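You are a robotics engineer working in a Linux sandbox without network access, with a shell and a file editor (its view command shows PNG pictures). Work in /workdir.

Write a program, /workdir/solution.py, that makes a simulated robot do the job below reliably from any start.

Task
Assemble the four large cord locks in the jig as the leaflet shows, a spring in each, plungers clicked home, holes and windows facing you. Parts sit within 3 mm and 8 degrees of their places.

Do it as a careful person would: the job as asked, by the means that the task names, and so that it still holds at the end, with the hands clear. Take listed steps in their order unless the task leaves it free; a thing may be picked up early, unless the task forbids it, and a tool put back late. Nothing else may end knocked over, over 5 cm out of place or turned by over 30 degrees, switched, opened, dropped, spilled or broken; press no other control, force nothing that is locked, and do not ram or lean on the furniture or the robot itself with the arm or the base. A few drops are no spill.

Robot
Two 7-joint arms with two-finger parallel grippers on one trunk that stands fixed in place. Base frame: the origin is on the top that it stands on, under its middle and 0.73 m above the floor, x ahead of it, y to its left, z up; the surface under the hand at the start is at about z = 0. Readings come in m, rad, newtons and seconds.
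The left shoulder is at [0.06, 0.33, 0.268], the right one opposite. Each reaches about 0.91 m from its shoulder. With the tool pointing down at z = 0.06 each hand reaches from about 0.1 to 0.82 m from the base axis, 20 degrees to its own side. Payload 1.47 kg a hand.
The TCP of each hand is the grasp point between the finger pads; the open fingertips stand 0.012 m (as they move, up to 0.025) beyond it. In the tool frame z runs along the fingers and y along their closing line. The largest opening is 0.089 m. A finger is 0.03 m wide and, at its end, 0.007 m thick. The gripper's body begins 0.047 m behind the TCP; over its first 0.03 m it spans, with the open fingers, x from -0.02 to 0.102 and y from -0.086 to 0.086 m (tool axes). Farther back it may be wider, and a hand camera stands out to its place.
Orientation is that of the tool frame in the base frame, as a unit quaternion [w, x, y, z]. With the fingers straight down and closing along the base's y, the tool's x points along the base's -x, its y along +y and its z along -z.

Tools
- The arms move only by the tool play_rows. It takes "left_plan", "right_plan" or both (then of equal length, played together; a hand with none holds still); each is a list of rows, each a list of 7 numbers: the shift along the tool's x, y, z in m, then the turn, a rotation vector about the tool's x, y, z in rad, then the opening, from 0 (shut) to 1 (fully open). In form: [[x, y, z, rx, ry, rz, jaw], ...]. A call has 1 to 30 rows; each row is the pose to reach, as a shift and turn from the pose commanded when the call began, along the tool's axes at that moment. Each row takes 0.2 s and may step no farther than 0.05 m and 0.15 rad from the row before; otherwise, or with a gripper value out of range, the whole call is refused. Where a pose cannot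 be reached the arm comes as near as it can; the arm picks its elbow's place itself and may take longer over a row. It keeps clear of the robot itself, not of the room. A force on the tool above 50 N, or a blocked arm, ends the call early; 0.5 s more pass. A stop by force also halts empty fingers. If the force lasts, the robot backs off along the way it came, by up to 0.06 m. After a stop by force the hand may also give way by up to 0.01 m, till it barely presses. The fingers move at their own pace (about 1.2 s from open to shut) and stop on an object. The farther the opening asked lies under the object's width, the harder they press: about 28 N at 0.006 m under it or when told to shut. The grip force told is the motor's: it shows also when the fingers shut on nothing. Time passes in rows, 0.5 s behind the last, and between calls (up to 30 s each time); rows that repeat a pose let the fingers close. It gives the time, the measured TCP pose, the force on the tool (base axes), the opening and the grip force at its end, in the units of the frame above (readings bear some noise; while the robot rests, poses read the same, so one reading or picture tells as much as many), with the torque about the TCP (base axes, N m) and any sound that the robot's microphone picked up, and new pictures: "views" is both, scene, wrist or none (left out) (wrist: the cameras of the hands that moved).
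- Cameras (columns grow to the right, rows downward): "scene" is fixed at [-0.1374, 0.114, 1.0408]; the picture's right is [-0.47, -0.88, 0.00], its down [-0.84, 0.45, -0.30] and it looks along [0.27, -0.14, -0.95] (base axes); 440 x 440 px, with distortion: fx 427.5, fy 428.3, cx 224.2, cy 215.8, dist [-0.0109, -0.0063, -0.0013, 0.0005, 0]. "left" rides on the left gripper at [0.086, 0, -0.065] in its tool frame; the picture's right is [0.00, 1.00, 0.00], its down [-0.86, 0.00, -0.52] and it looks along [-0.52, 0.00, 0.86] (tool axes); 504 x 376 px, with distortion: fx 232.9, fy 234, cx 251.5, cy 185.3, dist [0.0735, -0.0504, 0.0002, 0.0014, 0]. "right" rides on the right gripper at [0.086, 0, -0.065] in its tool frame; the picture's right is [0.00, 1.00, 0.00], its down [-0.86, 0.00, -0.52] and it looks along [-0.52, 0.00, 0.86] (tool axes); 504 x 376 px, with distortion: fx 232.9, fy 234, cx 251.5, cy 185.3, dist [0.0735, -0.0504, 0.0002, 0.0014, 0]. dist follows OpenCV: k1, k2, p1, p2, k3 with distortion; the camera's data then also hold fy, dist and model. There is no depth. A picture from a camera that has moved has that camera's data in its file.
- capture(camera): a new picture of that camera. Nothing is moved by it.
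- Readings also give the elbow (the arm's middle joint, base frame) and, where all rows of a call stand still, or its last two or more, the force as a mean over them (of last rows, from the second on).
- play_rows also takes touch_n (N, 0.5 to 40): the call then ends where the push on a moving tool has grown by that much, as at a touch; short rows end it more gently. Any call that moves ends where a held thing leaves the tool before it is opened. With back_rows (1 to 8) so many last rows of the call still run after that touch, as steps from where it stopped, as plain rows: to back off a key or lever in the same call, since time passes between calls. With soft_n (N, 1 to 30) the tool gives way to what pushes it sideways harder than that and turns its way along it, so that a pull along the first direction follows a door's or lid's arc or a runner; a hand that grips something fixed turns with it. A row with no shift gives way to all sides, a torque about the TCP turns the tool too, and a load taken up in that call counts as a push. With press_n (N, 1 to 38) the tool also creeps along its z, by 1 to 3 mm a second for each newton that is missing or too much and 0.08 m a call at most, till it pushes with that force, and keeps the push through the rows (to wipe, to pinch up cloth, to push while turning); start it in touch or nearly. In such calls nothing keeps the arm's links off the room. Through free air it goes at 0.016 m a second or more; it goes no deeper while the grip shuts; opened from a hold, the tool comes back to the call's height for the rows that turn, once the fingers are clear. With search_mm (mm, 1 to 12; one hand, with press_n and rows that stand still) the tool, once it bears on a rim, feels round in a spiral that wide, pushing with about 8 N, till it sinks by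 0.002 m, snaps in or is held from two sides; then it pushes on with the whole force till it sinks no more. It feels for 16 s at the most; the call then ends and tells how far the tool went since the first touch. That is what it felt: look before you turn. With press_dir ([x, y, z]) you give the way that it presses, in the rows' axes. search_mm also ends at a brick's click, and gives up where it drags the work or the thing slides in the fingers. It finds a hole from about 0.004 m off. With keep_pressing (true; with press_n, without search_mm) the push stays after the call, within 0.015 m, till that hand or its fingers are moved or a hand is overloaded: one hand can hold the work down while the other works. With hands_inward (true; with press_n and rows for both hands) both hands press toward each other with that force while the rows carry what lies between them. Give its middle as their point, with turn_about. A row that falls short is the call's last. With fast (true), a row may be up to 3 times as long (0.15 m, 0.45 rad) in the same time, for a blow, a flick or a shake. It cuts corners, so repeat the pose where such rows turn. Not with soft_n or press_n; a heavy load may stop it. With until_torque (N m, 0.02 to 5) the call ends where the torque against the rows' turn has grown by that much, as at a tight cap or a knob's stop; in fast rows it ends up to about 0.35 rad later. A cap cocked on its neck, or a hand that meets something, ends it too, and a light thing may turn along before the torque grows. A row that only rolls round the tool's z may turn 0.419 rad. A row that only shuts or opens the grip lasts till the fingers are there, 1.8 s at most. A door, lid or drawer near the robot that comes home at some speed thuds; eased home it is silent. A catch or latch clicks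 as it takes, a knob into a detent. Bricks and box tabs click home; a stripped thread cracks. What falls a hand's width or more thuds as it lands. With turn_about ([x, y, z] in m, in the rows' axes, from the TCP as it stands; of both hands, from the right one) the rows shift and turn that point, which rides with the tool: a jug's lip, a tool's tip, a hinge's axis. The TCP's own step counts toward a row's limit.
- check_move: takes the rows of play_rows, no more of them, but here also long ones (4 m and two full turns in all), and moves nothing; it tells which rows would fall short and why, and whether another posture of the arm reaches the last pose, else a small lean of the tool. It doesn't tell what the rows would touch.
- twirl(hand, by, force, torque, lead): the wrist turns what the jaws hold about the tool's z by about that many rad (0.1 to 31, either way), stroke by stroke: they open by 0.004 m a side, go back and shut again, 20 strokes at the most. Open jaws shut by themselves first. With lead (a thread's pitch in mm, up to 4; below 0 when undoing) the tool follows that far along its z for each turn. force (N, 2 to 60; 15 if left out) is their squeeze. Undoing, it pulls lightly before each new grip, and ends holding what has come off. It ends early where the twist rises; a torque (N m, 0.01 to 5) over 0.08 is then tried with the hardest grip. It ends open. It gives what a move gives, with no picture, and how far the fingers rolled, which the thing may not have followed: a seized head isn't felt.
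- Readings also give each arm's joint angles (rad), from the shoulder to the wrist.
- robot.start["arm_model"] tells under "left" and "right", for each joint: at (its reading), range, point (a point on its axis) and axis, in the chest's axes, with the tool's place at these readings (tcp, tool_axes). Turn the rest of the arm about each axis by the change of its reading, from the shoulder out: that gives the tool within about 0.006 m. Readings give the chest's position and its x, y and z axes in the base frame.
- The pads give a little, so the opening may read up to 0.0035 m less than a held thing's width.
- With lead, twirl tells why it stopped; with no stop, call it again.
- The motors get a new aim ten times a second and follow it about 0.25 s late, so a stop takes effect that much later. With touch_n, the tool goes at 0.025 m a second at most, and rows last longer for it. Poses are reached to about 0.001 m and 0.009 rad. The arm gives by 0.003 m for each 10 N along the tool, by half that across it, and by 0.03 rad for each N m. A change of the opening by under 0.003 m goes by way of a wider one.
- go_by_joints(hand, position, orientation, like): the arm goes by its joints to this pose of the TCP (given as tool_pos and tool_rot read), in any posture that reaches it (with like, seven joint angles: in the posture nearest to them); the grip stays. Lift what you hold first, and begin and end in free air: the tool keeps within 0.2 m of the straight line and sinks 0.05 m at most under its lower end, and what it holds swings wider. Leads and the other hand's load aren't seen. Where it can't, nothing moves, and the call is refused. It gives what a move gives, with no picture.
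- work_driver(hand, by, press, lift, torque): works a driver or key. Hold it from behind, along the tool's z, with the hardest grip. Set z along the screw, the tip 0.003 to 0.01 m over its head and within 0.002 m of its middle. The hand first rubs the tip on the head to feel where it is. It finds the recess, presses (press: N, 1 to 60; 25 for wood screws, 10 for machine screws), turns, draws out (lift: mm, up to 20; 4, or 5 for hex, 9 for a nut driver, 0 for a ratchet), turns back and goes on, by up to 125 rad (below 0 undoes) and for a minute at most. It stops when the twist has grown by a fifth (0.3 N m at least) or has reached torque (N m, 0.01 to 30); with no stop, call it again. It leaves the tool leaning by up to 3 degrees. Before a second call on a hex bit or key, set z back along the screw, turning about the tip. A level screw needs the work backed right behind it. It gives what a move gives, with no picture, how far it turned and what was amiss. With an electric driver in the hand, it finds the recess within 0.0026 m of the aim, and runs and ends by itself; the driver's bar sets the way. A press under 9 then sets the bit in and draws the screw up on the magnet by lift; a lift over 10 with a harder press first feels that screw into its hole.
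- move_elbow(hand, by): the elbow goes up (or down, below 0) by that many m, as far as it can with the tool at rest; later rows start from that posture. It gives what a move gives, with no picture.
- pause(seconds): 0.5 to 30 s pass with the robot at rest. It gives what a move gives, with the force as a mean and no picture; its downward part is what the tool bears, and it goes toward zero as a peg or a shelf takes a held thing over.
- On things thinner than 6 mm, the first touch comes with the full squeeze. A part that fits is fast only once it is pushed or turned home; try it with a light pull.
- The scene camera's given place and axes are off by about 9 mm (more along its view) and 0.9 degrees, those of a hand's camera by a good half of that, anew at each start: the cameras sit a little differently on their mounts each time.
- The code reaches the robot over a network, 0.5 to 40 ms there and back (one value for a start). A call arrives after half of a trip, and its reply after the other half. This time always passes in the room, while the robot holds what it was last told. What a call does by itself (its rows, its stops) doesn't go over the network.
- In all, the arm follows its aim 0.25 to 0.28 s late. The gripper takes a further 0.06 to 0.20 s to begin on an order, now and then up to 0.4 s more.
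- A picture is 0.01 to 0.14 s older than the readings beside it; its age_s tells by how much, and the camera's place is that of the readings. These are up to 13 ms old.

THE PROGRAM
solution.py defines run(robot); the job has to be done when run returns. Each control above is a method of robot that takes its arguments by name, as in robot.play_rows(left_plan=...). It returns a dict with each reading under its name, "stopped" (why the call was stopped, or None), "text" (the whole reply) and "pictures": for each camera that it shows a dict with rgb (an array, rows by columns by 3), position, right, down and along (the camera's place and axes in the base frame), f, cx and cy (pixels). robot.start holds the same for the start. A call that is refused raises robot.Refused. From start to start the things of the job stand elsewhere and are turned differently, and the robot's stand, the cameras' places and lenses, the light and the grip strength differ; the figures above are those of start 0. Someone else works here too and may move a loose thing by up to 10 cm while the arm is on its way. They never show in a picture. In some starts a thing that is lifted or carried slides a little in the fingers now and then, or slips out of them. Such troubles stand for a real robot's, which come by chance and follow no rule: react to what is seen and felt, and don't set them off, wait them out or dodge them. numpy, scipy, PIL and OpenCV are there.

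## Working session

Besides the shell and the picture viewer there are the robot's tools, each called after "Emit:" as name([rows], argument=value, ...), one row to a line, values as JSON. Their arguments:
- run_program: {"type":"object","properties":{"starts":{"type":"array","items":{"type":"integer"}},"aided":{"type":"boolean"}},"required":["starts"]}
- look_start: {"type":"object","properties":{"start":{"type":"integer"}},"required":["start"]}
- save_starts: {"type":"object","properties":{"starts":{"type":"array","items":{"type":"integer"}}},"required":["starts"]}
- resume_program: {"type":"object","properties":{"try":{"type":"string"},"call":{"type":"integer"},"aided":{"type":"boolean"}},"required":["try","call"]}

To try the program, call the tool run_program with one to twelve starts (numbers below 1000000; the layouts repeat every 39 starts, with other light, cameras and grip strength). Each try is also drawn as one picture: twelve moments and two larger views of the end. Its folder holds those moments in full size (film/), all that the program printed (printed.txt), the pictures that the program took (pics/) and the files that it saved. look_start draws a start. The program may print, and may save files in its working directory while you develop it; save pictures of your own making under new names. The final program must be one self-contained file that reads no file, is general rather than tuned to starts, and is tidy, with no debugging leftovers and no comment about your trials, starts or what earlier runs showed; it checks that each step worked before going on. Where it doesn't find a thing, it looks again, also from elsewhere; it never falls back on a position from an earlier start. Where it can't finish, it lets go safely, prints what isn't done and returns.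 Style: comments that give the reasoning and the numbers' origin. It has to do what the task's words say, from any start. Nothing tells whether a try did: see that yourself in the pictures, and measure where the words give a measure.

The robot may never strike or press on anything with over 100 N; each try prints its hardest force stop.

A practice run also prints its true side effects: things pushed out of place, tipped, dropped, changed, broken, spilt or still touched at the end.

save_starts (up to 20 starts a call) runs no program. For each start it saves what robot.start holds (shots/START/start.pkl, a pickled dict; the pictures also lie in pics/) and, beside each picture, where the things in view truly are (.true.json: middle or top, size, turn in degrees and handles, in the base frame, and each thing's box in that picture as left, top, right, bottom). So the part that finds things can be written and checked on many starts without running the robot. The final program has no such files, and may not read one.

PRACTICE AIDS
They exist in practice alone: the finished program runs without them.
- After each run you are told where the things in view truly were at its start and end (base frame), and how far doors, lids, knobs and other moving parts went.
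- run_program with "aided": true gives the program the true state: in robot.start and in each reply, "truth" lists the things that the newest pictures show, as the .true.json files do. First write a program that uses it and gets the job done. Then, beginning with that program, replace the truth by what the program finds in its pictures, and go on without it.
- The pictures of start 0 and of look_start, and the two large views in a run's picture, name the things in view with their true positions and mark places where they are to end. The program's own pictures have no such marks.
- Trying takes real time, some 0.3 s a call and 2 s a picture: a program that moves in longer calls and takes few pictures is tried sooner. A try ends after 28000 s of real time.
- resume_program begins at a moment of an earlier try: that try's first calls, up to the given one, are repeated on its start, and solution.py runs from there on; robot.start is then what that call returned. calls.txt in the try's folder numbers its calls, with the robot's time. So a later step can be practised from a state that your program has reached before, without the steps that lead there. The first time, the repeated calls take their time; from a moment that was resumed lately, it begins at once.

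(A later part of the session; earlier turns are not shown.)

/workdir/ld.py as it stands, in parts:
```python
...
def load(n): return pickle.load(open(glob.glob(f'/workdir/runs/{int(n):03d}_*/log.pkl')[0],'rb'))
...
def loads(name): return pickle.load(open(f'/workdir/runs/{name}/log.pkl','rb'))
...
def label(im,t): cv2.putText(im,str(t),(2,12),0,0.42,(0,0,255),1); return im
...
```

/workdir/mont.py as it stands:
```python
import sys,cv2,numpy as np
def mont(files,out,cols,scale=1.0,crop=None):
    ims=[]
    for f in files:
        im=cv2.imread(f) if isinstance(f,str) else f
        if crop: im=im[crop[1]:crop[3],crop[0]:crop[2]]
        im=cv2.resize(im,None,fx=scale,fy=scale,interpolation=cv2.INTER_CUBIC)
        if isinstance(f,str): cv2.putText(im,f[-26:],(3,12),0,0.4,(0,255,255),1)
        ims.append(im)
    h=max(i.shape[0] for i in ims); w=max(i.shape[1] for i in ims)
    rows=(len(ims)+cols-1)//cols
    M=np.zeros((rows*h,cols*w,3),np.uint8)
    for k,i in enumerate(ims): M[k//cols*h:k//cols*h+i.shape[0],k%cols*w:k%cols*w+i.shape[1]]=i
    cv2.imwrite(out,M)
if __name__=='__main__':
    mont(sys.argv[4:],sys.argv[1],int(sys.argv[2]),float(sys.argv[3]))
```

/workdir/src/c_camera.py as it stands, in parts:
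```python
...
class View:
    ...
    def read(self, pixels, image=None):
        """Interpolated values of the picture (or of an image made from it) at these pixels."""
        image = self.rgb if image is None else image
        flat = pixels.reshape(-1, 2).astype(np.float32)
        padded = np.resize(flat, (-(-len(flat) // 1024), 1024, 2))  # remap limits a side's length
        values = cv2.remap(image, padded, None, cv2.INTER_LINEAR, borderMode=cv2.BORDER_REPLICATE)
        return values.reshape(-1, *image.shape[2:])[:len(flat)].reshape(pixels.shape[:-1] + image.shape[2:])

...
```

```bash
cd /workdir; cat src/d_vision.py src/d_zcal.py; cat ld.py; ls runs
```

```text
# ---------------------------------------------------------------- finding the jig

def ring_response(field, radius):
    """At each pixel, how much of a circle of this radius (in pixels) the edges draw round it."""
    rows, columns = np.mgrid[-int(radius) - 2:int(radius) + 3, -int(radius) - 2:int(radius) + 3]
    weight = np.maximum(1 - np.abs(np.hypot(rows, columns) - radius), 0)
    kernel = weight / weight.sum() * np.exp(2j * np.arctan2(rows, columns))
    return cv2.filter2D(field[..., 0], -1, kernel.real) + cv2.filter2D(field[..., 1], -1, kernel.imag)


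def plan_view(view, image, xs, ys, z):
    """The image as it would look from straight above if all were at height z; x runs down the rows."""
    return view.read(view.project(grid(xs, ys, [z])), image).reshape(len(xs), len(ys), *image.shape[2:])


def peaks(score, apart, floor):
    """Indices of the local maxima above `floor`, the highest first."""
    found = np.argwhere((score == ndimage.maximum_filter(score, apart)) & (score > floor))
    return found[np.argsort(-score[tuple(found.T)])]


def nest_places(centres, yaws):
    across = (1.5 - np.arange(len(LOCK_COLOURS)))[:, None] * NEST_PITCH
    return centres[..., None, :] + across * heading(np.asarray(yaws) + np.pi / 2)[..., None, :]


def fit_nests(view, centre, yaw, reach):
    """Where, within `reach` of this guess, the picture draws four nests best: (score, centre, yaw)."""
    step = 1.5 * MM
    span = np.arange(-0.14, 0.14, step)
    plan = plan_view(view, view.logs, centre[0] + span, centre[1] + span, JIG_SIZE[2])
    rings = ring_response(edge_field(plan, 1.0, 0.02), (NEST_RADIUS - 0.7 * MM) / step)
    shifts = np.arange(-reach, reach, step)
    options = grid(shifts, shifts, [0.0], yaw + np.arange(-6, 6.1, 1) * DEG)
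    cells = (nest_places(options[:, :3], options[:, 3])[..., :2] - span[0]) / step
    scores = np.sort(view.read(cells[..., ::-1], rings), axis=1)[:, :3].mean(1)  # the weakest three decide
    best = np.argmax(scores)
    return scores[best], centre + options[best, :3], options[best, 3]


def find_jig(view):
    """The jig's centre and yaw, or None. The yellow block is easy to spot; the nests tell its front."""
    step = 4 * MM
    xs, ys = np.arange(-0.2, 0.9, step), np.arange(-0.9, 0.9, step)
    yellow = plan_view(view, view.logs[..., 1] - view.logs[..., 2], xs, ys, BLOCK_SIZE[2])
    window = grid(*[np.arange(-26, 27) * step] * 2, [0.0])

    def mean_over(yaw, ahead, left, half_length):
        inside = (np.abs(window @ turn(yaw * UP) - [ahead, left, 0])[:, :2] < [0.01, half_length]).all(1)
        return cv2.filter2D(yellow, -1, (inside / inside.sum()).reshape(53, 53))

    yaws = np.arange(0, 180, 5) * DEG
    contrast = np.array([
        np.minimum(*[mean_over(yaw, 0, side * 0.033, 0.033) for side in (-1, 1)])
        - np.max([mean_over(yaw, side * 0.033, 0, 0.066) for side in (-1, 1)]
                 + [mean_over(yaw, 0, side * 0.092, 0.008) for side in (-1, 1)], axis=0) for yaw in yaws])
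    contrast *= view.in_frame(view.project(grid(xs, ys, [0.0]))).reshape(yellow.shape)
    fits = []
    for row, column in peaks(contrast.max(0), 15, 0.1)[:6]:
        for yaw in yaws[contrast[:, row, column].argmax()] + np.array([0, np.pi]):
            fits.append(fit_nests(view, np.array([xs[row], ys[column], 0]) - BLOCK_BEHIND_JIG * heading(yaw), yaw, 0.025))
    score, centre, yaw = max(fits, key=lambda fit: fit[0], default=(0, None, None))
    return (centre, wrap(yaw)) if score > 0.3 else None


# ---------------------------------------------------------------- calibrating a hand camera

# Edges of a finger that stand out against the bench, measured in calibrated pictures: from, to (in mm:
# x as the tool's, y out from the pad's face, z from the fingertip), strokes, widest opening at which it shows.
FINGER_EDGES = [((15.9, 2.7, -2.7), (15.9, 6.4, -2.7), 4, 1), ((15.9, 7.2, -4.2), (15.9, 7.2, -12.7), 8, 1),
                ((8.4, 13.9, -15.4), (8.4, 13.9, -27), 10, 0.05), ((8.4, 9.7, -13.9), (8.4, 13.2, -13.9), 3, 0.03),
                ((-14.5, -0.4, -35), (-14.5, -0.4, -5), 14, 1), ((-11, -0.4, -1.85), (11, -0.4, -1.85), 10, 1)]


def finger_outline(opening):
    one = np.concatenate([line(a, b, count) for a, b, count, widest in FINGER_EDGES if opening < widest]) * MM
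    one += [0, opening / 2, fingertip(opening)]
    return np.concatenate([one, one * [1, -1, 1]])


def jig_outline():
    """The top edges of the jig, its nests and the block, in the jig's frame."""
    corners = np.array([[0.5, 0.5, 1], [-0.5, 0.5, 1], [-0.5, -0.5, 1], [0.5, -0.5, 1]])
    nests = [arc(at_height(place, JIG_SIZE[2]), *NEST_RADIUS * np.eye(3)[:2], 24) for place in nest_places(np.zeros(3), 0.0)]
    return np.concatenate([polygon(corners * JIG_SIZE, 24), *nests,
                           polygon(corners * BLOCK_SIZE, 16) + [BLOCK_BEHIND_JIG, 0, 0]])


MOUNT_SPREAD = np.array([4 * MM, 4 * MM, 6 * MM, 0.4 * DEG, 0.4 * DEG, 0.4 * DEG])  # from the description


def finger_traces(views, mount):
    for view in views:
        view.set_mount(mount)
    return [(view, *view.trace(view.from_tool(finger_outline(view.opening)))) for view in views]


def calibrate(views):
    """The camera's mounting error, from where the fingers show. It is exact near the fingers."""
    shifts = grid(np.arange(-12, 12.1, 1), np.arange(-12, 12.1, 1), np.arange(-20, 20.1, 2)) * MM
    scores = 0
    for view in views:
        view.set_mount(np.zeros(6))
        outline = view.from_tool(finger_outline(view.opening))[::2]
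        scores += view.support(*view.trace(outline - (shifts @ view.axes.T)[:, None, None]), 1.4).mean(1)
    mount = fit_outlines(lambda x: finger_traces(views, x), np.r_[shifts[np.argmax(scores)], 0, 0, 0],
                         MOUNT_SPREAD * [1, 1, 1, 0.01, 0.01, 0.01], (3, 2, 1.5))
    finger_traces(views, mount)
    return mount


def fit_jig(views, mount, centre, yaw):
    """The camera's mounting error and the jig's centre and yaw, together, from views all round it."""
    _, centre, yaw = max((fit_nests(view, centre, yaw, 0.035) for view in views), key=lambda fit: fit[0])
    outline = jig_outline()

    def trace(x):
        placed = outline @ turn(x[8] * UP).T + [x[6], x[7], 0]
        return finger_traces(views, x[:6]) + [(view, *view.trace(placed)) for view in views]

    x = fit_outlines(trace, np.r_[mount, centre[:2], yaw], np.r_[MOUNT_SPREAD, 0.01, 0.01, 3 * DEG], (6, 5, 4, 3, 2, 2, 1.5))
    trace(x)
    return x[:6], np.r_[x[6:8], 0], x[8]
import os
os.environ['OMP_NUM_THREADS']=os.environ['OPENBLAS_NUM_THREADS']='1'
import glob,pickle,sys,time
exec(''.join(open(f).read() for f in sorted(glob.glob('/workdir/src/*.py'))))
from mont import mont
np.set_printoptions(suppress=True,precision=4,linewidth=200)
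def load(n): return pickle.load(open(glob.glob(f'/workdir/runs/{int(n):03d}_*/log.pkl')[0],'rb'))
def locks(pic): return [t for t in pic['truth'] if 'lock ' in t['name'] and 'leaflet' not in t['name']]
def loads(name): return pickle.load(open(f'/workdir/runs/{name}/log.pkl','rb'))
def crop(v,c,half,size=200,gamma=0.7,flip=True):
    p=v.project(np.array(c,float)); h=half*v.focal[0]/np.linalg.norm(np.array(c)-v.place); g=np.linspace(-h,h,size)
    X,Y=np.meshgrid(g,g); im=cv2.remap(v.rgb,(p[0]+X).astype('f4'),(p[1]+Y).astype('f4'),cv2.INTER_CUBIC)
    im=(255*(np.clip(im,0,255)/255)**gamma).astype('uint8')[...,::-1]
    return np.ascontiguousarray(im[::-1,::-1] if flip else im)
def label(im,t): cv2.putText(im,str(t),(2,12),0,0.42,(0,0,255),1); return im
RUNS=['010_start47','010_start61','011_start41','011_start43','011_start54','011_start55','011_start60','011_start62']
def true_part(e,kind,c,tol=0.015):
    T=[t for t in locks(e['pic']) if kind in t['name'] and level_distance(t['centre'],c)<tol]
    return T[0] if T else None
import os
CAL=pickle.load(open('/workdir/cal.pkl','rb')) if os.path.exists('/workdir/cal.pkl') else {}
def entries(runs=None):
    for r in runs or RUNS:
        L=loads(r); main=L[0]['cam']
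        for i,e in enumerate(L):
            if e['cam']==main:
                if r in CAL: e['mount'],e['jig']=CAL[r][0],CAL[r][1:]
                else: last=[x for x in L if x['cam']==main][-1]; e['mount'],e['jig']=last['mount'],last['jig']
                yield r,i,e
def vw(e): return View(e['pic'],e['mount'],e['opening'])

K={'shell':SHELL,'spring':SPRING,'plunger':PLUNGER}
def bn(e):
    b=Bench(*e['jig'])
    for n in b.nests:
        if any(level_distance(t['centre'],n.centre)<0.01 for t in locks(e['pic'])): n.parts={1:1}
    return b
def pmap(f,items):
    import multiprocessing as mp
    cv2.setNumThreads(1)
    with mp.Pool(2) as p: return p.map(f,items,chunksize=4)
002_start1
004_start0
005_start0
006_start0
007_start0
008_start0
009_start0
010_start47
010_start54
010_start61
011_start41
011_start43
011_start54
011_start55
011_start60
011_start62
012_start41
013_start55
014_start55
015_start60
016_start55
```

```bash
cd /workdir; cat s19.py; cat s15.py; cat s16.py; cat dev/x_rock2.py; python - <<'E'
import pickle
d=pickle.load(open('shots/0/start.pkl','rb'))
print(d.keys())
import json
print(open('shots/0/pics/'+sorted(__import__('os').listdir('shots/0/pics'))[0]).read()[:1500] if False else sorted(__import__('os').listdir('shots/0/pics')))
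E
```

```text
from ld import *
Q=[]
for r,i,e in entries():
    if e['part'] and e['part'][0]=='spring' and any(k in e['tag'] for k in('inspect','pick','bring_over')):
        v=vw(e); c=v.from_tool(e['held'][0]) if e['held'] else e['part'][2]
        T=[t for t in locks(e['pic']) if 'spring' in t['name'] and np.linalg.norm(np.array(t['centre'])-c)<0.008 and t['tilt']<5]
        if T: Q.append((r[-2:],i,2 if e['held'] else int('pick' in e['tag']),np.array(T[0]['centre']),Scene(v,bn(e))))
def G(a,s): return cv2.GaussianBlur(a,(0,0),s)
for r,i,m,c,S in Q:
    v=S.view; g=v.logs.mean(-1); L=G(v.logs,0.6); dy,dx=np.gradient(L,axis=(0,1))
    ch=v.logs[...,0]-v.logs[...,2]
    S.im=dict(odd=S.odd,grain=np.sqrt(S.grain),lgrain=np.log(S.grain+.004)/10,grad=np.sqrt(G(np.sqrt((dx**2+dy**2).mean(-1)),.8)),mix=(S.odd+np.sqrt(S.grain))/2,
       cor=np.sqrt(np.sqrt(np.maximum(cv2.cornerMinEigenVal(G(g,.5),3),0))))
    if m==2: S.clear=np.ones_like(S.clear)
def run(name,we,gi,go,wc=.3):
    err=[[],[],[]]
    for r,i,m,c,S in Q:
        v=S.view; a=bearing(c-v.place); sh=grid(np.arange(-9,9.1,.5),np.arange(-3,3.1,.4),[0])*MM; p=Part(SPRING,None,c+sh@turn(a*UP).T); px=S.pixel_size(c)
        def lv(g,l): x=S.ring(p,g); return S.mean(v.read(x,S.im[name]),x,l)
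        ins=(1-wc)*lv(gi*MM,.7)+wc*lv(-2.3*MM,.7); s=2*(ins-lv(go*MM+2*px,1e-3))/(np.abs(ins).max()+.05)+we*S.support(p.silhouette(v.place))
        err[m].append(sh[s.argmax()][:2]*1000)
    return ' | '.join(f"{np.median(np.array(E)[:,0]):.1f} p75 {np.percentile(np.abs(np.array(E)[:,0]),75):.1f} mx {np.abs(np.array(E)[:,0]).max():.1f} y {np.abs(np.array(E)[:,1]).max():.1f}" for E in err)
for name in():
    for we in(0,1,2): print(name,we,run(name,we,-.7,.7))
print('edge',run('odd',100,-.7,.7))
print('held')
def held(name,we,blur,lo=1.0,hi=4):
    err=[]
    for r,i,m,c,S in Q:
        if m!=2: continue
        v=S.view; xs=np.arange(-9,9.1,.25)*MM; t=v.to_tool(c)*[1,0,1]; p=Part(SPRING,None,v.from_tool(t+xs[:,None]*[1,0,0]))
        def lv(hs):
            return np.mean([v.read(v.project(replace(p,centre=p.centre+h*MM*UP).silhouette(v.place,-.6*MM)[:,2:6].mean(-2)),S.im[name]).mean(1) for h in hs],axis=0)
        ins=lv(np.arange(-6,.1,1)); out=lv(np.arange(2,2+hi,1))
        s=2*(ins-out)/(ins.max()+.05)+we*v.support(*v.trace(p.silhouette(v.place)[:,1:7]),blur).mean(1)
        err.append(xs[s.argmax()]*1000)
    return np.sort(err)
for name in('cor','grain','odd'):
    for we,blur in((0,1),(.5,.7),(.5,1.4)): print(name,we,blur,held(name,we,blur).tolist())
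from ld import *
def job(a):
    r,i,e=a; k=K[e['part'][0]]; t=true_part(e,k.name,e['part'][2])
    if t is None or t['tilt']>5: return None
    v=vw(e); S=Scene(v,bn(e)); c=np.array(t['centre']); p=S.best(k,c+[.002,-.002,0],0.008); q=S.refined(p)
    return dict(r=r,i=i,k=k.name,c=c,yaw=(t['yaw']+90)*DEG,p=(q.colour,q.centre,q.axis,q.belief),hover='pick' in e['tag'],cam=v.place,clear=S.clear.astype('uint8'))
E=[(r,i,e) for r,i,e in entries() if not e['held'] and e['part'] and any(k in e['tag'] for k in('inspect','pick'))]
R=[x for x in pmap(job,E) if x]; pickle.dump(R,open('meas.pkl','wb'))
for k in K:
  for h in(0,1):
    Q=[x for x in R if x['k']==k and x['hover']==h]; D=np.array([(x['p'][1]-x['c'])@turn(bearing(x['c']-x['cam'])*UP) for x in Q])*1000
    print(k,'hover' if h else 'inspect',len(Q),'belief',np.sort([x['p'][3] for x in Q])[:6].round(1),'lying',[(x['r'][-2:],x['i']) for x in Q if x['p'][2][2]<.5],'err mean',D.mean(0).round(1),'sd',D.std(0).round(1),'max',np.abs(D).max(0).round(1))
print([(x['r'][-2:],x['i'],x['k'],round(float(x['p'][3]),1)) for x in R if x['p'][3]<-1])
from ld import *
R=pickle.load(open('meas.pkl','rb')); E={(r,i):e for r,i,e in entries()}
def prep(x):
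    S=Scene.__new__(Scene); S.view=vw(E[x['r'],x['i']]); S.clear=x['clear'].astype('f4'); return S
Q=[(x,prep(x)) for x in R if x['k']!='spring' and x['p'][2][2]>.5]
def ev(kind):
    out=[]
    for x,S in Q:
        if x['k']!=kind: continue
        p=Part(K[kind],None,x['p'][1]); a=bearing(x['cam']-p.centre); ys=a+np.arange(-90,90,1)*DEG
        s=S.hole_fits(p,heading(ys)); s2=S.hole_fits(replace(p,axis=-UP),heading(ys)); w=np.maximum(s-0.8*s.max(),0)*(np.abs(ys-ys[s.argmax()])<12*DEG)
        y=(w@ys)/w.sum() if w.sum()>0 else 0
        out.append((x['hover'],wrap(x['yaw']-a,np.pi)/DEG,wrap(y-x['yaw'],np.pi)/DEG,s.max(),s2.max(),int(x['r'][-2:]),x['i']))
    return np.array(out)
if __name__=='__main__':
  for kind in('shell','plunger'):
    O=ev(kind)
    for h in(0,1):
        for lo,hi in((0,25),(25,45),(45,65),(65,91)):
            o=O[(O[:,0]==h)&(np.abs(O[:,1])>=lo)&(np.abs(O[:,1])<hi)]
            if len(o): print(kind,h,lo,len(o),'|err|',np.percentile(np.abs(o[:,2]),[50,80,100]).round(1),'bias',np.median(o[:,2]*np.sign(o[:,1])).round(1),'score',np.percentile(o[:,3],[0,20,50]).round(2),'flip',np.percentile(o[:,4],[50,100]).round(2),'margin',(o[:,3]-o[:,4]).min().round(2))

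def show(job, tag):
    arm = job.main; v = arm.view()
    T = [(t['name'][-6:], t['centre'], t['tilt']) for t in _truth(v) if level_distance(t['centre'], job.bench.nests[NEST - 1].centre) < 0.02]
    print('>>>', tag, T); return max([t[2] for t in T if t[0] == 'spring'], default=99)
def run(robot):
    job = Job(robot); job.bench = bench = Bench(np.array(JIG), 0.0); job.main = arm = job.arms[0]; arm.mount = np.zeros(6)
    nest = bench.nests[NEST - 1]
    if show(job, 'dropped') < 8: return
    g = poses_holding(nest.centre + 0.030 * UP, np.array([0, 0, fingertip(0.028) - 0.005]), np.array([np.pi]), 0.0)
    job.travel(arm, raised(g, 0.036, 0.05), 0.036)
    arm.straight(g[0]); arm.set_jaw(0.023, look=True); show(job, 'gripped')
    arm.straight(shifted(g[0], 0.04 * UP), look=True); show(job, 'lifted')
    j = arm.jaw / MAX_OPENING
    def rows(R, **k):
        rep = robot.play_rows(left_plan=[[*r, j] for r in R], views='wrist', **k); arm.note(rep)
    for A in (0.3, 0.5):
        t = np.linspace(0, 1, 29); a = A * np.minimum(1, np.minimum(t, 1 - t) * 7); ph = t * 2.4 * np.pi
        rows(np.c_[0 * t, 0 * t, 0 * t, a * np.cos(ph), a * np.sin(ph), 0 * t].tolist(), fast=True)
        if show(job, f'swirl {A}') < 8: return
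    for amp in (0.01, 0.025, 0.05):
        rows([[s * amp, 0, 0, 0, 0, 0] for s in (1, -1, 1, -1, 1, -1, 0, 0)] + [[0, s * amp, 0, 0, 0, 0] for s in (1, -1, 1, -1, 1, -1, 0, 0)], fast=True)
        if show(job, f'shake {amp}') < 8: return
dict_keys(['stopped', 'text', 't', 'left_tool_pos', 'left_tool_rot', 'left_wrist_force', 'left_moment', 'left_opening', 'left_grip_force', 'left_joint angles', 'left_elbow', 'right_tool_pos', 'right_tool_rot', 'right_wrist_force', 'right_moment', 'right_opening', 'right_grip_force', 'right_joint angles', 'right_elbow', 'chest position', 'chest axes', 'pictures', 'arm_model'])
['000_left.json', '000_left.png', '000_left.true.json', '000_right.json', '000_right.png', '000_right.true.json', '000_scene.json', '000_scene.png', '000_scene.true.json']
```

```bash
cd /workdir; ls runs/010_start47 runs/010_start47/film v | head -100; cat shots/21/pics/000_scene.true.json | python -c "
import json,sys
d=json.load(sys.stdin)
for t in (d if isinstance(d,list) else d.get('things',d)): print(t)
" | cut -c1-260; cat mont.py
```

```text
runs/010_start47:
calls.txt
film
film.png
log.pkl
pics
printed.txt
solution.py

runs/010_start47/film:
00_0s.png
01_25s.png
02_54s.png
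03_79s.png
04_113s.png
05_136s.png
06_173s.png
07_206s.png
08_267s.png
09_320s.png
10_396s.png
11_446s.png

v:
a.png
b.png
c.png
d.png
plunger.png
shell.png
{'name': 'large lock shell', 'centre': [0.326, 0.422, 0.011], 'size': [0.027, 0.027, 0.022], 'yaw': -18.0, 'tilt': 0, 'foot_top_z': [0.0, 0.022], 'box': [160, 199, 177, 216]}
{'name': 'lock spring', 'centre': [0.302, 0.293, 0.003], 'size': [0.007, 0.007, 0.014], 'yaw': -137.0, 'tilt': 90, 'foot_top_z': [-0.001, 0.008]}
{'name': 'large lock shell', 'centre': [0.279, 0.517, 0.011], 'size': [0.027, 0.027, 0.022], 'yaw': -37.0, 'tilt': 0, 'foot_top_z': [0.0, 0.022], 'box': [101, 187, 117, 203]}
{'name': 'large lock shell', 'centre': [0.25, 0.586, 0.011], 'size': [0.027, 0.027, 0.022], 'yaw': 169.0, 'tilt': 0, 'foot_top_z': [0.0, 0.022], 'box': [61, 176, 77, 193]}
{'name': 'lock spring', 'centre': [0.297, 0.084, 0.007], 'size': [0.007, 0.007, 0.014], 'yaw': 92.0, 'tilt': 0, 'foot_top_z': [0.0, 0.014], 'box': [315, 342, 321, 348]}
{'name': 'large lock shell', 'centre': [0.413, 0.623, 0.011], 'size': [0.027, 0.027, 0.022], 'yaw': -140.0, 'tilt': 0, 'foot_top_z': [0.0, 0.022], 'box': [110, 105, 125, 120]}
{'name': 'lock spring', 'centre': [0.317, 0.135, 0.007], 'size': [0.007, 0.007, 0.014], 'yaw': 10.0, 'tilt': 0, 'foot_top_z': [0.0, 0.014], 'box': [297, 312, 301, 318]}
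{'name': 'large lock plunger', 'centre': [0.194, 0.384, 0.01], 'size': [0.014, 0.014, 0.019], 'yaw': 94.0, 'tilt': 0, 'foot_top_z': [0.0, 0.019]}
{'name': 'large lock plunger', 'centre': [0.402, 0.307, 0.01], 'size': [0.014, 0.014, 0.019], 'yaw': 32.0, 'tilt': 0, 'foot_top_z': [0.0, 0.019], 'box': [243, 209, 252, 221]}
{'name': 'large lock plunger', 'centre': [0.203, 0.312, 0.01], 'size': [0.014, 0.014, 0.019], 'yaw': 77.0, 'tilt': 0, 'foot_top_z': [0.0, 0.019], 'box': [164, 295, 174, 306]}
{'name': 'large lock plunger', 'centre': [0.219, 0.144, 0.01], 'size': [0.014, 0.014, 0.019], 'yaw': 63.0, 'tilt': 0, 'foot_top_z': [0.0, 0.019], 'box': [252, 353, 263, 365]}
{'name': 'cord spool', 'centre': [0.575, 0.05, 0.038], 'size': [0.058, 0.058, 0.075], 'yaw': -160.0, 'tilt': 0, 'foot_top_z': [0.0, 0.075], 'box': [409, 201, 451, 248]}
{'name': 'cord spool', 'centre': [0.615, -0.03, 0.038], 'size': [0.058, 0.058, 0.075], 'yaw': -104.0, 'tilt': 0, 'foot_top_z': [0.0, 0.075]}
{'name': 'cord spool', 'centre': [0.555, -0.105, 0.038], 'size': [0.058, 0.058, 0.075], 'yaw': -52.0, 'tilt': 0, 'foot_top_z': [0.0, 0.075]}
{'name': 'stock carton', 'centre': [0.585, 0.603, 0.147], 'size': [0.08, 0.1, 0.042], 'yaw': -85.0, 'tilt': 0, 'foot_top_z': [0.126, 0.168], 'box': [144, -12, 215, 47]}
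{'name': 'cord lock leaflet', 'centre': [0.554, 0.32, 0.133], 'size': [0.42, 0.193, 0.265], 'yaw': -90.0, 'tilt': 0, 'foot_top_z': [0.0, 0.265], 'box': [172, -12, 451, 261]}
import sys,cv2,numpy as np
def mont(files,out,cols,scale=1.0,crop=None):
    ims=[]
    for f in files:
        im=cv2.imread(f) if isinstance(f,str) else f
        if crop: im=im[crop[1]:crop[3],crop[0]:crop[2]]
        im=cv2.resize(im,None,fx=scale,fy=scale,interpolation=cv2.INTER_CUBIC)
        if isinstance(f,str): cv2.putText(im,f[-26:],(3,12),0,0.4,(0,255,255),1)
        ims.append(im)
    h=max(i.shape[0] for i in ims); w=max(i.shape[1] for i in ims)
    rows=(len(ims)+cols-1)//cols
    M=np.zeros((rows*h,cols*w,3),np.uint8)
    for k,i in enumerate(ims): M[k//cols*h:k//cols*h+i.shape[0],k%cols*w:k%cols*w+i.shape[1]]=i
    cv2.imwrite(out,M)
if __name__=='__main__':
    mont(sys.argv[4:],sys.argv[1],int(sys.argv[2]),float(sys.argv[3]))
```

```bash
cd /workdir; cut -c1-200 runs/010_start47/printed.txt | grep -v spot | sed -n '1,110p'
```

```text
2 [0+2.6] locate_jig/travel/park/move t5 r 24 [ 285.2 -557.   331.3] [-89.8  -0.1] o 0.0888 F [0.0, 0.3, 0.0] 
4 [4+2.3] locate_jig/travel/move t10 l 20 [372.7 239.2 195.5] [-152.5   -0.1] o 0.0887 F [-0.8, 0.0, 0.0] 
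5 [6+3.4] locate_jig/travel/move t14 l 20 [266.   91.7 109.4] [90.   0.2] o 0.0887 F [0.0, -0.1, -0.2] 
     #0  
7 [10+2.8] locate_jig/travel/move t18 l 17 [285.5  70.6 110.1] [ 0.2 -0.1] o 0.045 F [-1.1, 0.0, 0.2] 
     #1  
9 [13+4.0] locate_jig/travel/move t25 l 29 [244.8  70.8 109.3] [179.7  -0. ] o 0.0207 F [0.7, -0.7, -0.3] 
     #2  
11 [17+3.0] locate_jig/travel/move t29 l 17 [265.5  51.8 109.6] [-90.3   0.1] o 0.0886 F [-0.1, -0.3, 1.2] 
     #3  
13 [21+3.1] seat_shell/fetch/inspect/travel/move t33 l 16 [188.2 -42.3  57.2] [-105.   38.] o 0.058 F [-0.1, 0.4, 0.5] 
     #4 shell [0.197, -0.013, 0.011] y58 t0 
15 [24+4.4] seat_shell/fetch/pick/travel/move t40 l 30 [197.2 -11.7  55.1] [148.2   0. ] o 0.0361 F [-0.1, -0.5, 0.0] 
     #5 shell [0.197, -0.013, 0.011] y58 t0 
16 [29+1.0] seat_shell/fetch/pick/close_on/straight t41 l 5 [196.5 -12.4  29.6] [148.2   0. ] o 0.0361 F [-0.2, -0.6, 0.3] 
17 [30+1.2] seat_shell/fetch/pick/close_on/set_jaw t43 l 1 [196.5 -11.7  29.7] [148.2   0. ] o 0.0269 F [0.0, 0.2, 0.3] 
19 [31+5.4] seat_shell/bring_over/travel/move t48 l 25 [266.  146.9  59.3] [179.8  -0. ] o 0.0269 F [0.2, 0.5, 0.3] 
     #6 shell [0.267, 0.147, 0.041] y90 t0 tool[ 1.  -1.1 18.5] held[ 0.3  0.  18.8]
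     yaw in hand 0.0 -> 0.2
20 [37+1.2] seat_shell/straight t50 l 3 [265.4 145.7  49.3] [179.8  -0. ] o 0.0269 F [-0.8, -0.4, -0.2] 
21 [38+0.7] seat_shell/let_go/set_jaw t50 l 1 [265.3 145.7  49.2] [179.8  -0. ] o 0.0364 F [0.2, 0.4, -1.2] 
22 [38+2.0] seat_shell/look_at_nest/straight t52 l 6 [264.1 144.9  80.1] [179.8  -0. ] o 0.0364 F [-0.1, 0.2, -0.3] 
     #7 shell [0.267, 0.145, 0.026] y90 t0 
24 [41+2.2] seat_shell/fetch/find/look_somewhere_new/travel/move t54 l 9 [157.6 191.  139. ] [169.7  -0.2] o 0.0885 F [0.9, 0.0, -0.3] 
     #8  
25 [43+0.4] seat_shell/fetch/inspect/travel/move/can_follow left REFUSED ["row 14, 15 (row 14: the arm would meet the robot's body; short by 0.003 m and 0.0 rad; no clear posture reaches the last pose
26 [43+0.4] seat_shell/fetch/inspect/travel/move/can_follow left REFUSED ["row 13, 14, 15, 16, 17 (row 13: the arm would meet the robot's body; short by 0.008 m and 0.0 rad; no clear posture reaches t
28 [44+3.5] seat_shell/fetch/inspect/travel/move t59 l 18 [147.3 258.   56.7] [134.9  38. ] o 0.0586 F [-0.4, -0.1, -0.5] 
     #9 shell [0.17, 0.234, 0.011] y-88 t0 
29 [47+0.4] seat_shell/fetch/pick/travel/move/can_follow left REFUSED ['row 19, 20, 21, 22, 23, 24, 25 (row 19: joint 2, 4 at its end (1 is at the shoulder); short by 0.007 m and 0.017 rad; another po
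30 [48+0.5] seat_shell/fetch/pick/travel/move/can_follow left REFUSED ['row 16, 17, 18, 19, 20, 21, 22, 23, 24, 25, 26, 27, 28, 29, 30 (row 16: joint 2, 4 at its end (1 is at the shoulder); short by 0
31 [48+0.4] seat_shell/fetch/pick/travel/move/can_follow left REFUSED ['row 16, 17, 18, 19, 20, 21, 22 (row 16: joint 2, 4 at its end (1 is at the shoulder); short by 0.006 m and 0.017 rad; another po
32 [49+0.4] seat_shell/fetch/pick/travel/move/can_follow left REFUSED ['row 16, 17, 18, 19, 20, 21, 22 (row 16: joint 2, 4 at its end (1 is at the shoulder); short by 0.006 m and 0.017 rad; another po
33 [49+0.5] seat_shell/fetch/pick/travel/move/can_follow left REFUSED ['row 19, 20, 21, 22, 23, 24, 25 (row 19: joint 2, 4 at its end (1 is at the shoulder); short by 0.007 m and 0.017 rad; another po
34 [50+0.5] seat_shell/fetch/pick/travel/move/can_follow left REFUSED ['row 16, 17, 18, 19, 20, 21, 22, 23, 24, 25, 26, 27, 28, 29, 30 (row 16: joint 2, 4 at its end (1 is at the shoulder); short by 0
36 [51+3.5] seat_shell/fetch/pick/travel/move t64 l 23 [177.6 236.2  57.8] [-177.8   15.2] o 0.0364 F [0.3, 0.7, -0.3] 
     #10 shell [0.17, 0.234, 0.011] y-88 t0 
     COLOUR beige -> black
37 [54+1.4] seat_shell/fetch/pick/close_on/straight t66 l 6 [169.4 234.6  31.2] [-177.8   15.3] o 0.0364 F [0.6, 0.1, 0.0] 
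38 [56+0.9] seat_shell/fetch/pick/close_on/set_jaw t68 l 1 [169.2 234.6  31. ] [-177.8   15.3] o 0.0265 F [-0.2, 0.4, 0.6] 
40 [58+4.7] seat_shell/fetch/set_down/travel/move t72 l 17 [280.8 252.6  88.9] [-177.8   15.3] o 0.0265 F [-0.3, -0.2, 0.4] 
     #11 shell [0.281, 0.253, 0.069] y-88 t0 tool[ 5.6 -1.3 19.3] held[ 6.2 -0.  19.3]
41 [62+3.3] seat_shell/fetch/set_down/straight t75 l 13 [264.1 251.1  30.8] [-177.8   15.3] o 0.0265 F [0.6, -0.1, 1.1] {'stopped': 'stopped in row 13 (left hand): the force on the tool changed by as 
42 [66+0.9] seat_shell/fetch/set_down/let_go/set_jaw t77 l 1 [264.1 251.1  30.8] [-177.8   15.3] o 0.0363 F [-0.7, 0.0, -0.5] 
43 [66+1.0] seat_shell/fetch/set_down/lift/straight t79 l 6 [278.6 252.5  82.8] [-177.8   15.3] o 0.0363 F [-0.4, -0.2, -0.5] 
45 [68+3.0] seat_shell/fetch/inspect/travel/move t82 l 14 [232.6 250.6  58.8] [-177.9   38.1] o 0.0583 F [0.1, -0.2, 0.0] 
     #12 shell [0.265, 0.251, 0.011] y-88 t0 
47 [71+3.5] seat_shell/fetch/pick/travel/move t87 l 21 [264.7 251.3  55.7] [-178.2    0.1] o 0.0364 F [0.0, 0.3, 0.9] 
     #13 shell [0.265, 0.251, 0.011] y-88 t0 
48 [75+1.0] seat_shell/fetch/pick/close_on/straight t88 l 5 [264.8 252.6  30.9] [-178.2    0.1] o 0.0364 F [-0.4, -0.7, -0.4] 
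49 [76+0.8] seat_shell/fetch/pick/close_on/set_jaw t90 l 1 [264.7 252.7  30.9] [-178.2    0.1] o 0.0268 F [-0.4, -0.1, 0.0] 
51 [77+5.6] seat_shell/bring_over/travel/move t95 l 24 [263.6  95.6  61.8] [179.7   0.2] o 0.0268 F [0.5, -0.3, 0.4] 
     #14 shell [0.264, 0.096, 0.042] y-90 t0 tool[ 0.5 -1.3 20.3] held[ 0.4  0.  20.2]
     yaw in hand 0.0 -> 0.3
52 [83+1.0] seat_shell/straight t96 l 3 [264.2  95.3  49.1] [179.7   0.2] o 0.0268 F [1.0, -0.3, -0.4] 
53 [84+0.8] seat_shell/let_go/set_jaw t97 l 1 [264.2  95.4  49.1] [179.7   0.2] o 0.0364 F [-0.2, -0.2, -0.3] 
54 [84+1.9] seat_shell/look_at_nest/straight t99 l 6 [264.2  95.   80.8] [179.7   0.2] o 0.0364 F [-0.7, 0.1, -1.1] 
     #15 shell [0.264, 0.095, 0.026] y-90 t0 
56 [87+2.8] seat_shell/fetch/inspect/travel/move t103 l 16 [156.3 175.4  56.7] [179.7  37.9] o 0.0585 F [-0.8, 0.2, -0.3] 
     #16 shell [0.189, 0.174, 0.011] y-60 t0 
     COLOUR black -> beige
setback: the black shell is not where it was
58 [90+3.7] seat_shell/fetch/inspect/travel/move t108 l 22 [326.3 220.4  58.5] [134.6  38. ] o 0.0585 F [-0.4, -0.4, -0.7] 
     #17 shell [0.349, 0.196, 0.011] y-18 t0 
60 [94+4.0] seat_shell/fetch/pick/travel/move t113 l 25 [349.  195.8  56.1] [71.9  0.1] o 0.0365 F [-0.4, 0.5, -0.7] 
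     #18 shell [0.349, 0.196, 0.011] y-18 t0 
61 [98+1.0] seat_shell/fetch/pick/close_on/straight t115 l 5 [349.5 196.1  30.1] [71.9  0.1] o 0.0365 F [-0.1, 0.5, 0.3] 
62 [99+0.9] seat_shell/fetch/pick/close_on/set_jaw t116 l 1 [349.6 196.   30.1] [71.9  0.1] o 0.0268 F [-0.8, -0.1, 0.3] 
64 [100+3.9] seat_shell/bring_over/travel/move t120 l 16 [304.5  95.7  87.9] [142.4  -0.3] o 0.0268 F [-0.3, -0.1, -0.1] 
65 [104+4.7] seat_shell/bring_over/travel/move t123 l 15 [265.8  45.4  61. ] [179.8  -0. ] o 0.0268 F [-0.5, 0.6, 0.2] 
     #19 shell [0.266, 0.045, 0.042] y90 t0 tool[ 0.3 -0.8 19.1] held[-1.1  0.  19.4]
     yaw in hand 0.0 -> 0.3
66 [108+1.1] seat_shell/straight t124 l 3 [265.6  44.6  49.9] [179.7  -0. ] o 0.0268 F [-0.2, 0.8, -0.7] 
67 [109+0.7] seat_shell/let_go/set_jaw t125 l 1 [265.6  44.7  49.8] [179.7  -0. ] o 0.0365 F [0.1, 0.0, 0.4] 
68 [110+1.9] seat_shell/look_at_nest/straight t127 l 6 [266.   45.3  80. ] [179.7  -0. ] o 0.0365 F [-0.9, -0.4, 0.3] 
     #20 shell [0.265, 0.045, 0.026] y90 t0 
70 [112+2.9] seat_shell/fetch/inspect/travel/move t131 l 16 [156.1 175.6  57.2] [179.9  37.9] o 0.0583 F [-0.6, 0.6, 0.3] 
     #21 shell [0.189, 0.174, 0.011] y-60 t0 
72 [115+3.7] seat_shell/fetch/pick/travel/move t136 l 22 [188.7 174.4  55.8] [-150.3   -0.2] o 0.0365 F [0.1, 0.0, 0.3] 
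     #22 shell [0.189, 0.174, 0.011] y-60 t0 
73 [119+0.9] seat_shell/fetch/pick/close_on/straight t137 l 5 [189.2 174.8  31.7] [-150.3   -0.2] o 0.0365 F [-0.1, -0.4, -0.3] 
74 [120+0.9] seat_shell/fetch/pick/close_on/set_jaw t138 l 1 [188.8 174.9  31.9] [-150.3   -0.2] o 0.0269 F [-0.9, -0.6, 0.3] 
76 [121+6.8] seat_shell/bring_over/travel/move t144 l 25 [264.   -4.3  61.7] [179.7   0.1] o 0.0269 F [-0.3, -0.6, -0.3] 
     #23 shell [0.264, -0.004, 0.041] y-90 t0 tool[-0.1 -1.4 20.8] held[-0.   0.  20.9]
     yaw in hand 0.0 -> 0.4
77 [128+1.3] seat_shell/straight t145 l 3 [265.1  -5.5  50.2] [179.7   0.1] o 0.0269 F [0.6, 0.2, 0.7] 
78 [129+1.0] seat_shell/let_go/set_jaw t146 l 1 [265.1  -5.6  50.2] [179.7   0.1] o 0.0364 F [0.0, 0.4, 0.1] 
79 [130+2.0] seat_shell/look_at_nest/straight t148 l 6 [264.8  -4.3  80.1] [179.7   0.1] o 0.0364 F [0.2, 0.9, 0.0] 
     #24 shell [0.264, -0.006, 0.026] y-92 t0 
81 [133+3.7] drop_spring/fetch/inspect/travel/move t154 l 25 [308.4  90.   59.5] [-75.2  38. ] o 0.0364 F [-0.1, 0.4, -0.1] 
     #25 spring [0.302, 0.116, 0.007] y-43 t0 
83 [137+4.6] drop_spring/fetch/pick/travel/move t160 l 30 [314.6 115.4  55.7] [-180.    0.] o 0.0152 F [-0.4, 0.1, -0.2] 
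     #26 spring [0.302, 0.116, 0.007] y-43 t0 
84 [141+1.1] drop_spring/fetch/pick/close_on/straight t162 l 5 [313.3 118.2  32.7] [-180.    0.] o 0.0152 F [0.5, -0.1, -0.4] 
85 [142+1.3] drop_spring/fetch/pick/close_on/set_jaw t163 l 1 [313.3 118.2  32.6] [-180.    0.] o 0.0063 F [0.1, -0.4, -0.1] 
87 [144+4.8] drop_spring/bring_over/travel/move t167 l 19 [278.2 145.1  75.8] [-180.    0.] o 0.0063 F [0.2, -0.9, 0.1] 
     #27 shell [0.267, 0.145, 0.026] y90 t0 tool[-11.4  -0.6  50. ]; spring [0.268, 0.145, 0.05] y-44 t0 tool[-10.4  -0.7  26. ] held[-11.3   0.   25.8]
88 [149+1.1] drop_spring/straight t168 l 3 [277.5 145.9  62.5] [180.    0.1] o 0.0063 F [-0.4, 0.1, 0.2] 
89 [150+1.0] drop_spring/let_go/set_jaw t170 l 1 [277.6 145.8  62.7] [-180.    0.] o 0.0151 F [0.0, -0.8, 1.1] 
91 [151+3.1] drop_spring/travel/move t173 l 13 [178.8 146.6  80.9] [-180.    0.] o 0.0151 F [-0.2, -0.7, 0.5] 
     #28  
93 [154+3.9] drop_spring/fetch/inspect/travel/move t176 l 16 [273.1 265.3  60.9] [180.   38.1] o 0.0373 F [-0.1, -0.3, 0.1] 
     #29 spring [0.301, 0.266, 0.007] y-45 t0 
95 [158+4.5] drop_spring/fetch/pick/travel/move t181 l 21 [301.4 266.9  56.2] [179.5   0.1] o 0.0153 F [-0.5, -0.4, 1.0] 
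     #30 spring [0.301, 0.266, 0.007] y-45 t0 
96 [163+1.3] drop_spring/fetch/pick/close_on/straight t183 l 5 [301.4 268.   32.4] [179.7   0.2] o 0.0153 F [-0.7, 0.6, 0.5] 
97 [164+1.5] drop_spring/fetch/pick/close_on/set_jaw t184 l 1 [301.3 267.8  32.6] [179.7   0.2] o 0.0063 F [0.7, 0.5, 0.3] 
99 [166+7.4] drop_spring/bring_over/travel/move t189 l 25 [263.8  95.1  74.7] [179.7  -0.1] o 0.0063 F [0.4, 0.6, 0.4] 
     #31 spring [0.264, 0.095, 0.049] y-45 t1 tool[ 0.3 -0.8 25.9]; shell [0.264, 0.095, 0.026] y-90 t0 tool[ 0.3 -0.8 48.9] held[-0.2  0.  25.8]
100 [173+1.2] drop_spring/straight t190 l 3 [263.7  95.2  63.3] [179.7  -0.1] o 0.0063 F [-0.6, -0.4, -0.3] 
```

View /workdir/runs/010_start47/film.png

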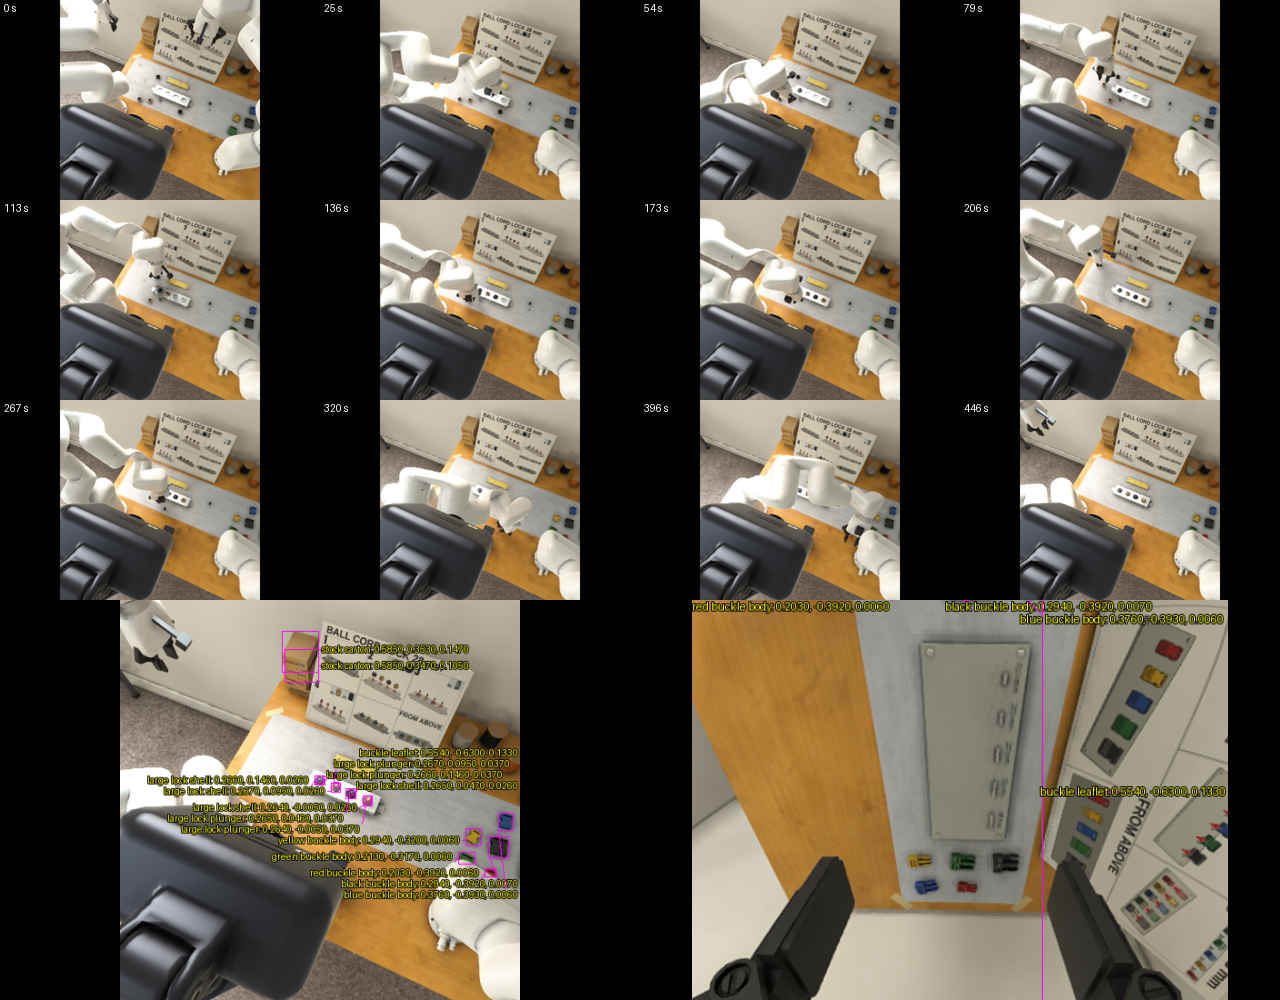

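```bash
cd /workdir; cat > m1.py <<'E'
from ld import *
L=loads('010_start47')
ims=[]
for i,e in enumerate(L):
    if any(k in e['tag'] for k in('click_plunger',)) and len(ims)<6 or ('drop_spring/travel' in e['tag'] and len(ims)<2):
        im=np.ascontiguousarray(np.asarray(e['pic']['rgb'])[::-1,::-1,::-1]); ims.append(label(im,f"{i} {e['tag']}"))
mont(ims,'v/a.png',3)
E
python m1.py
```

```text
(no output)
```

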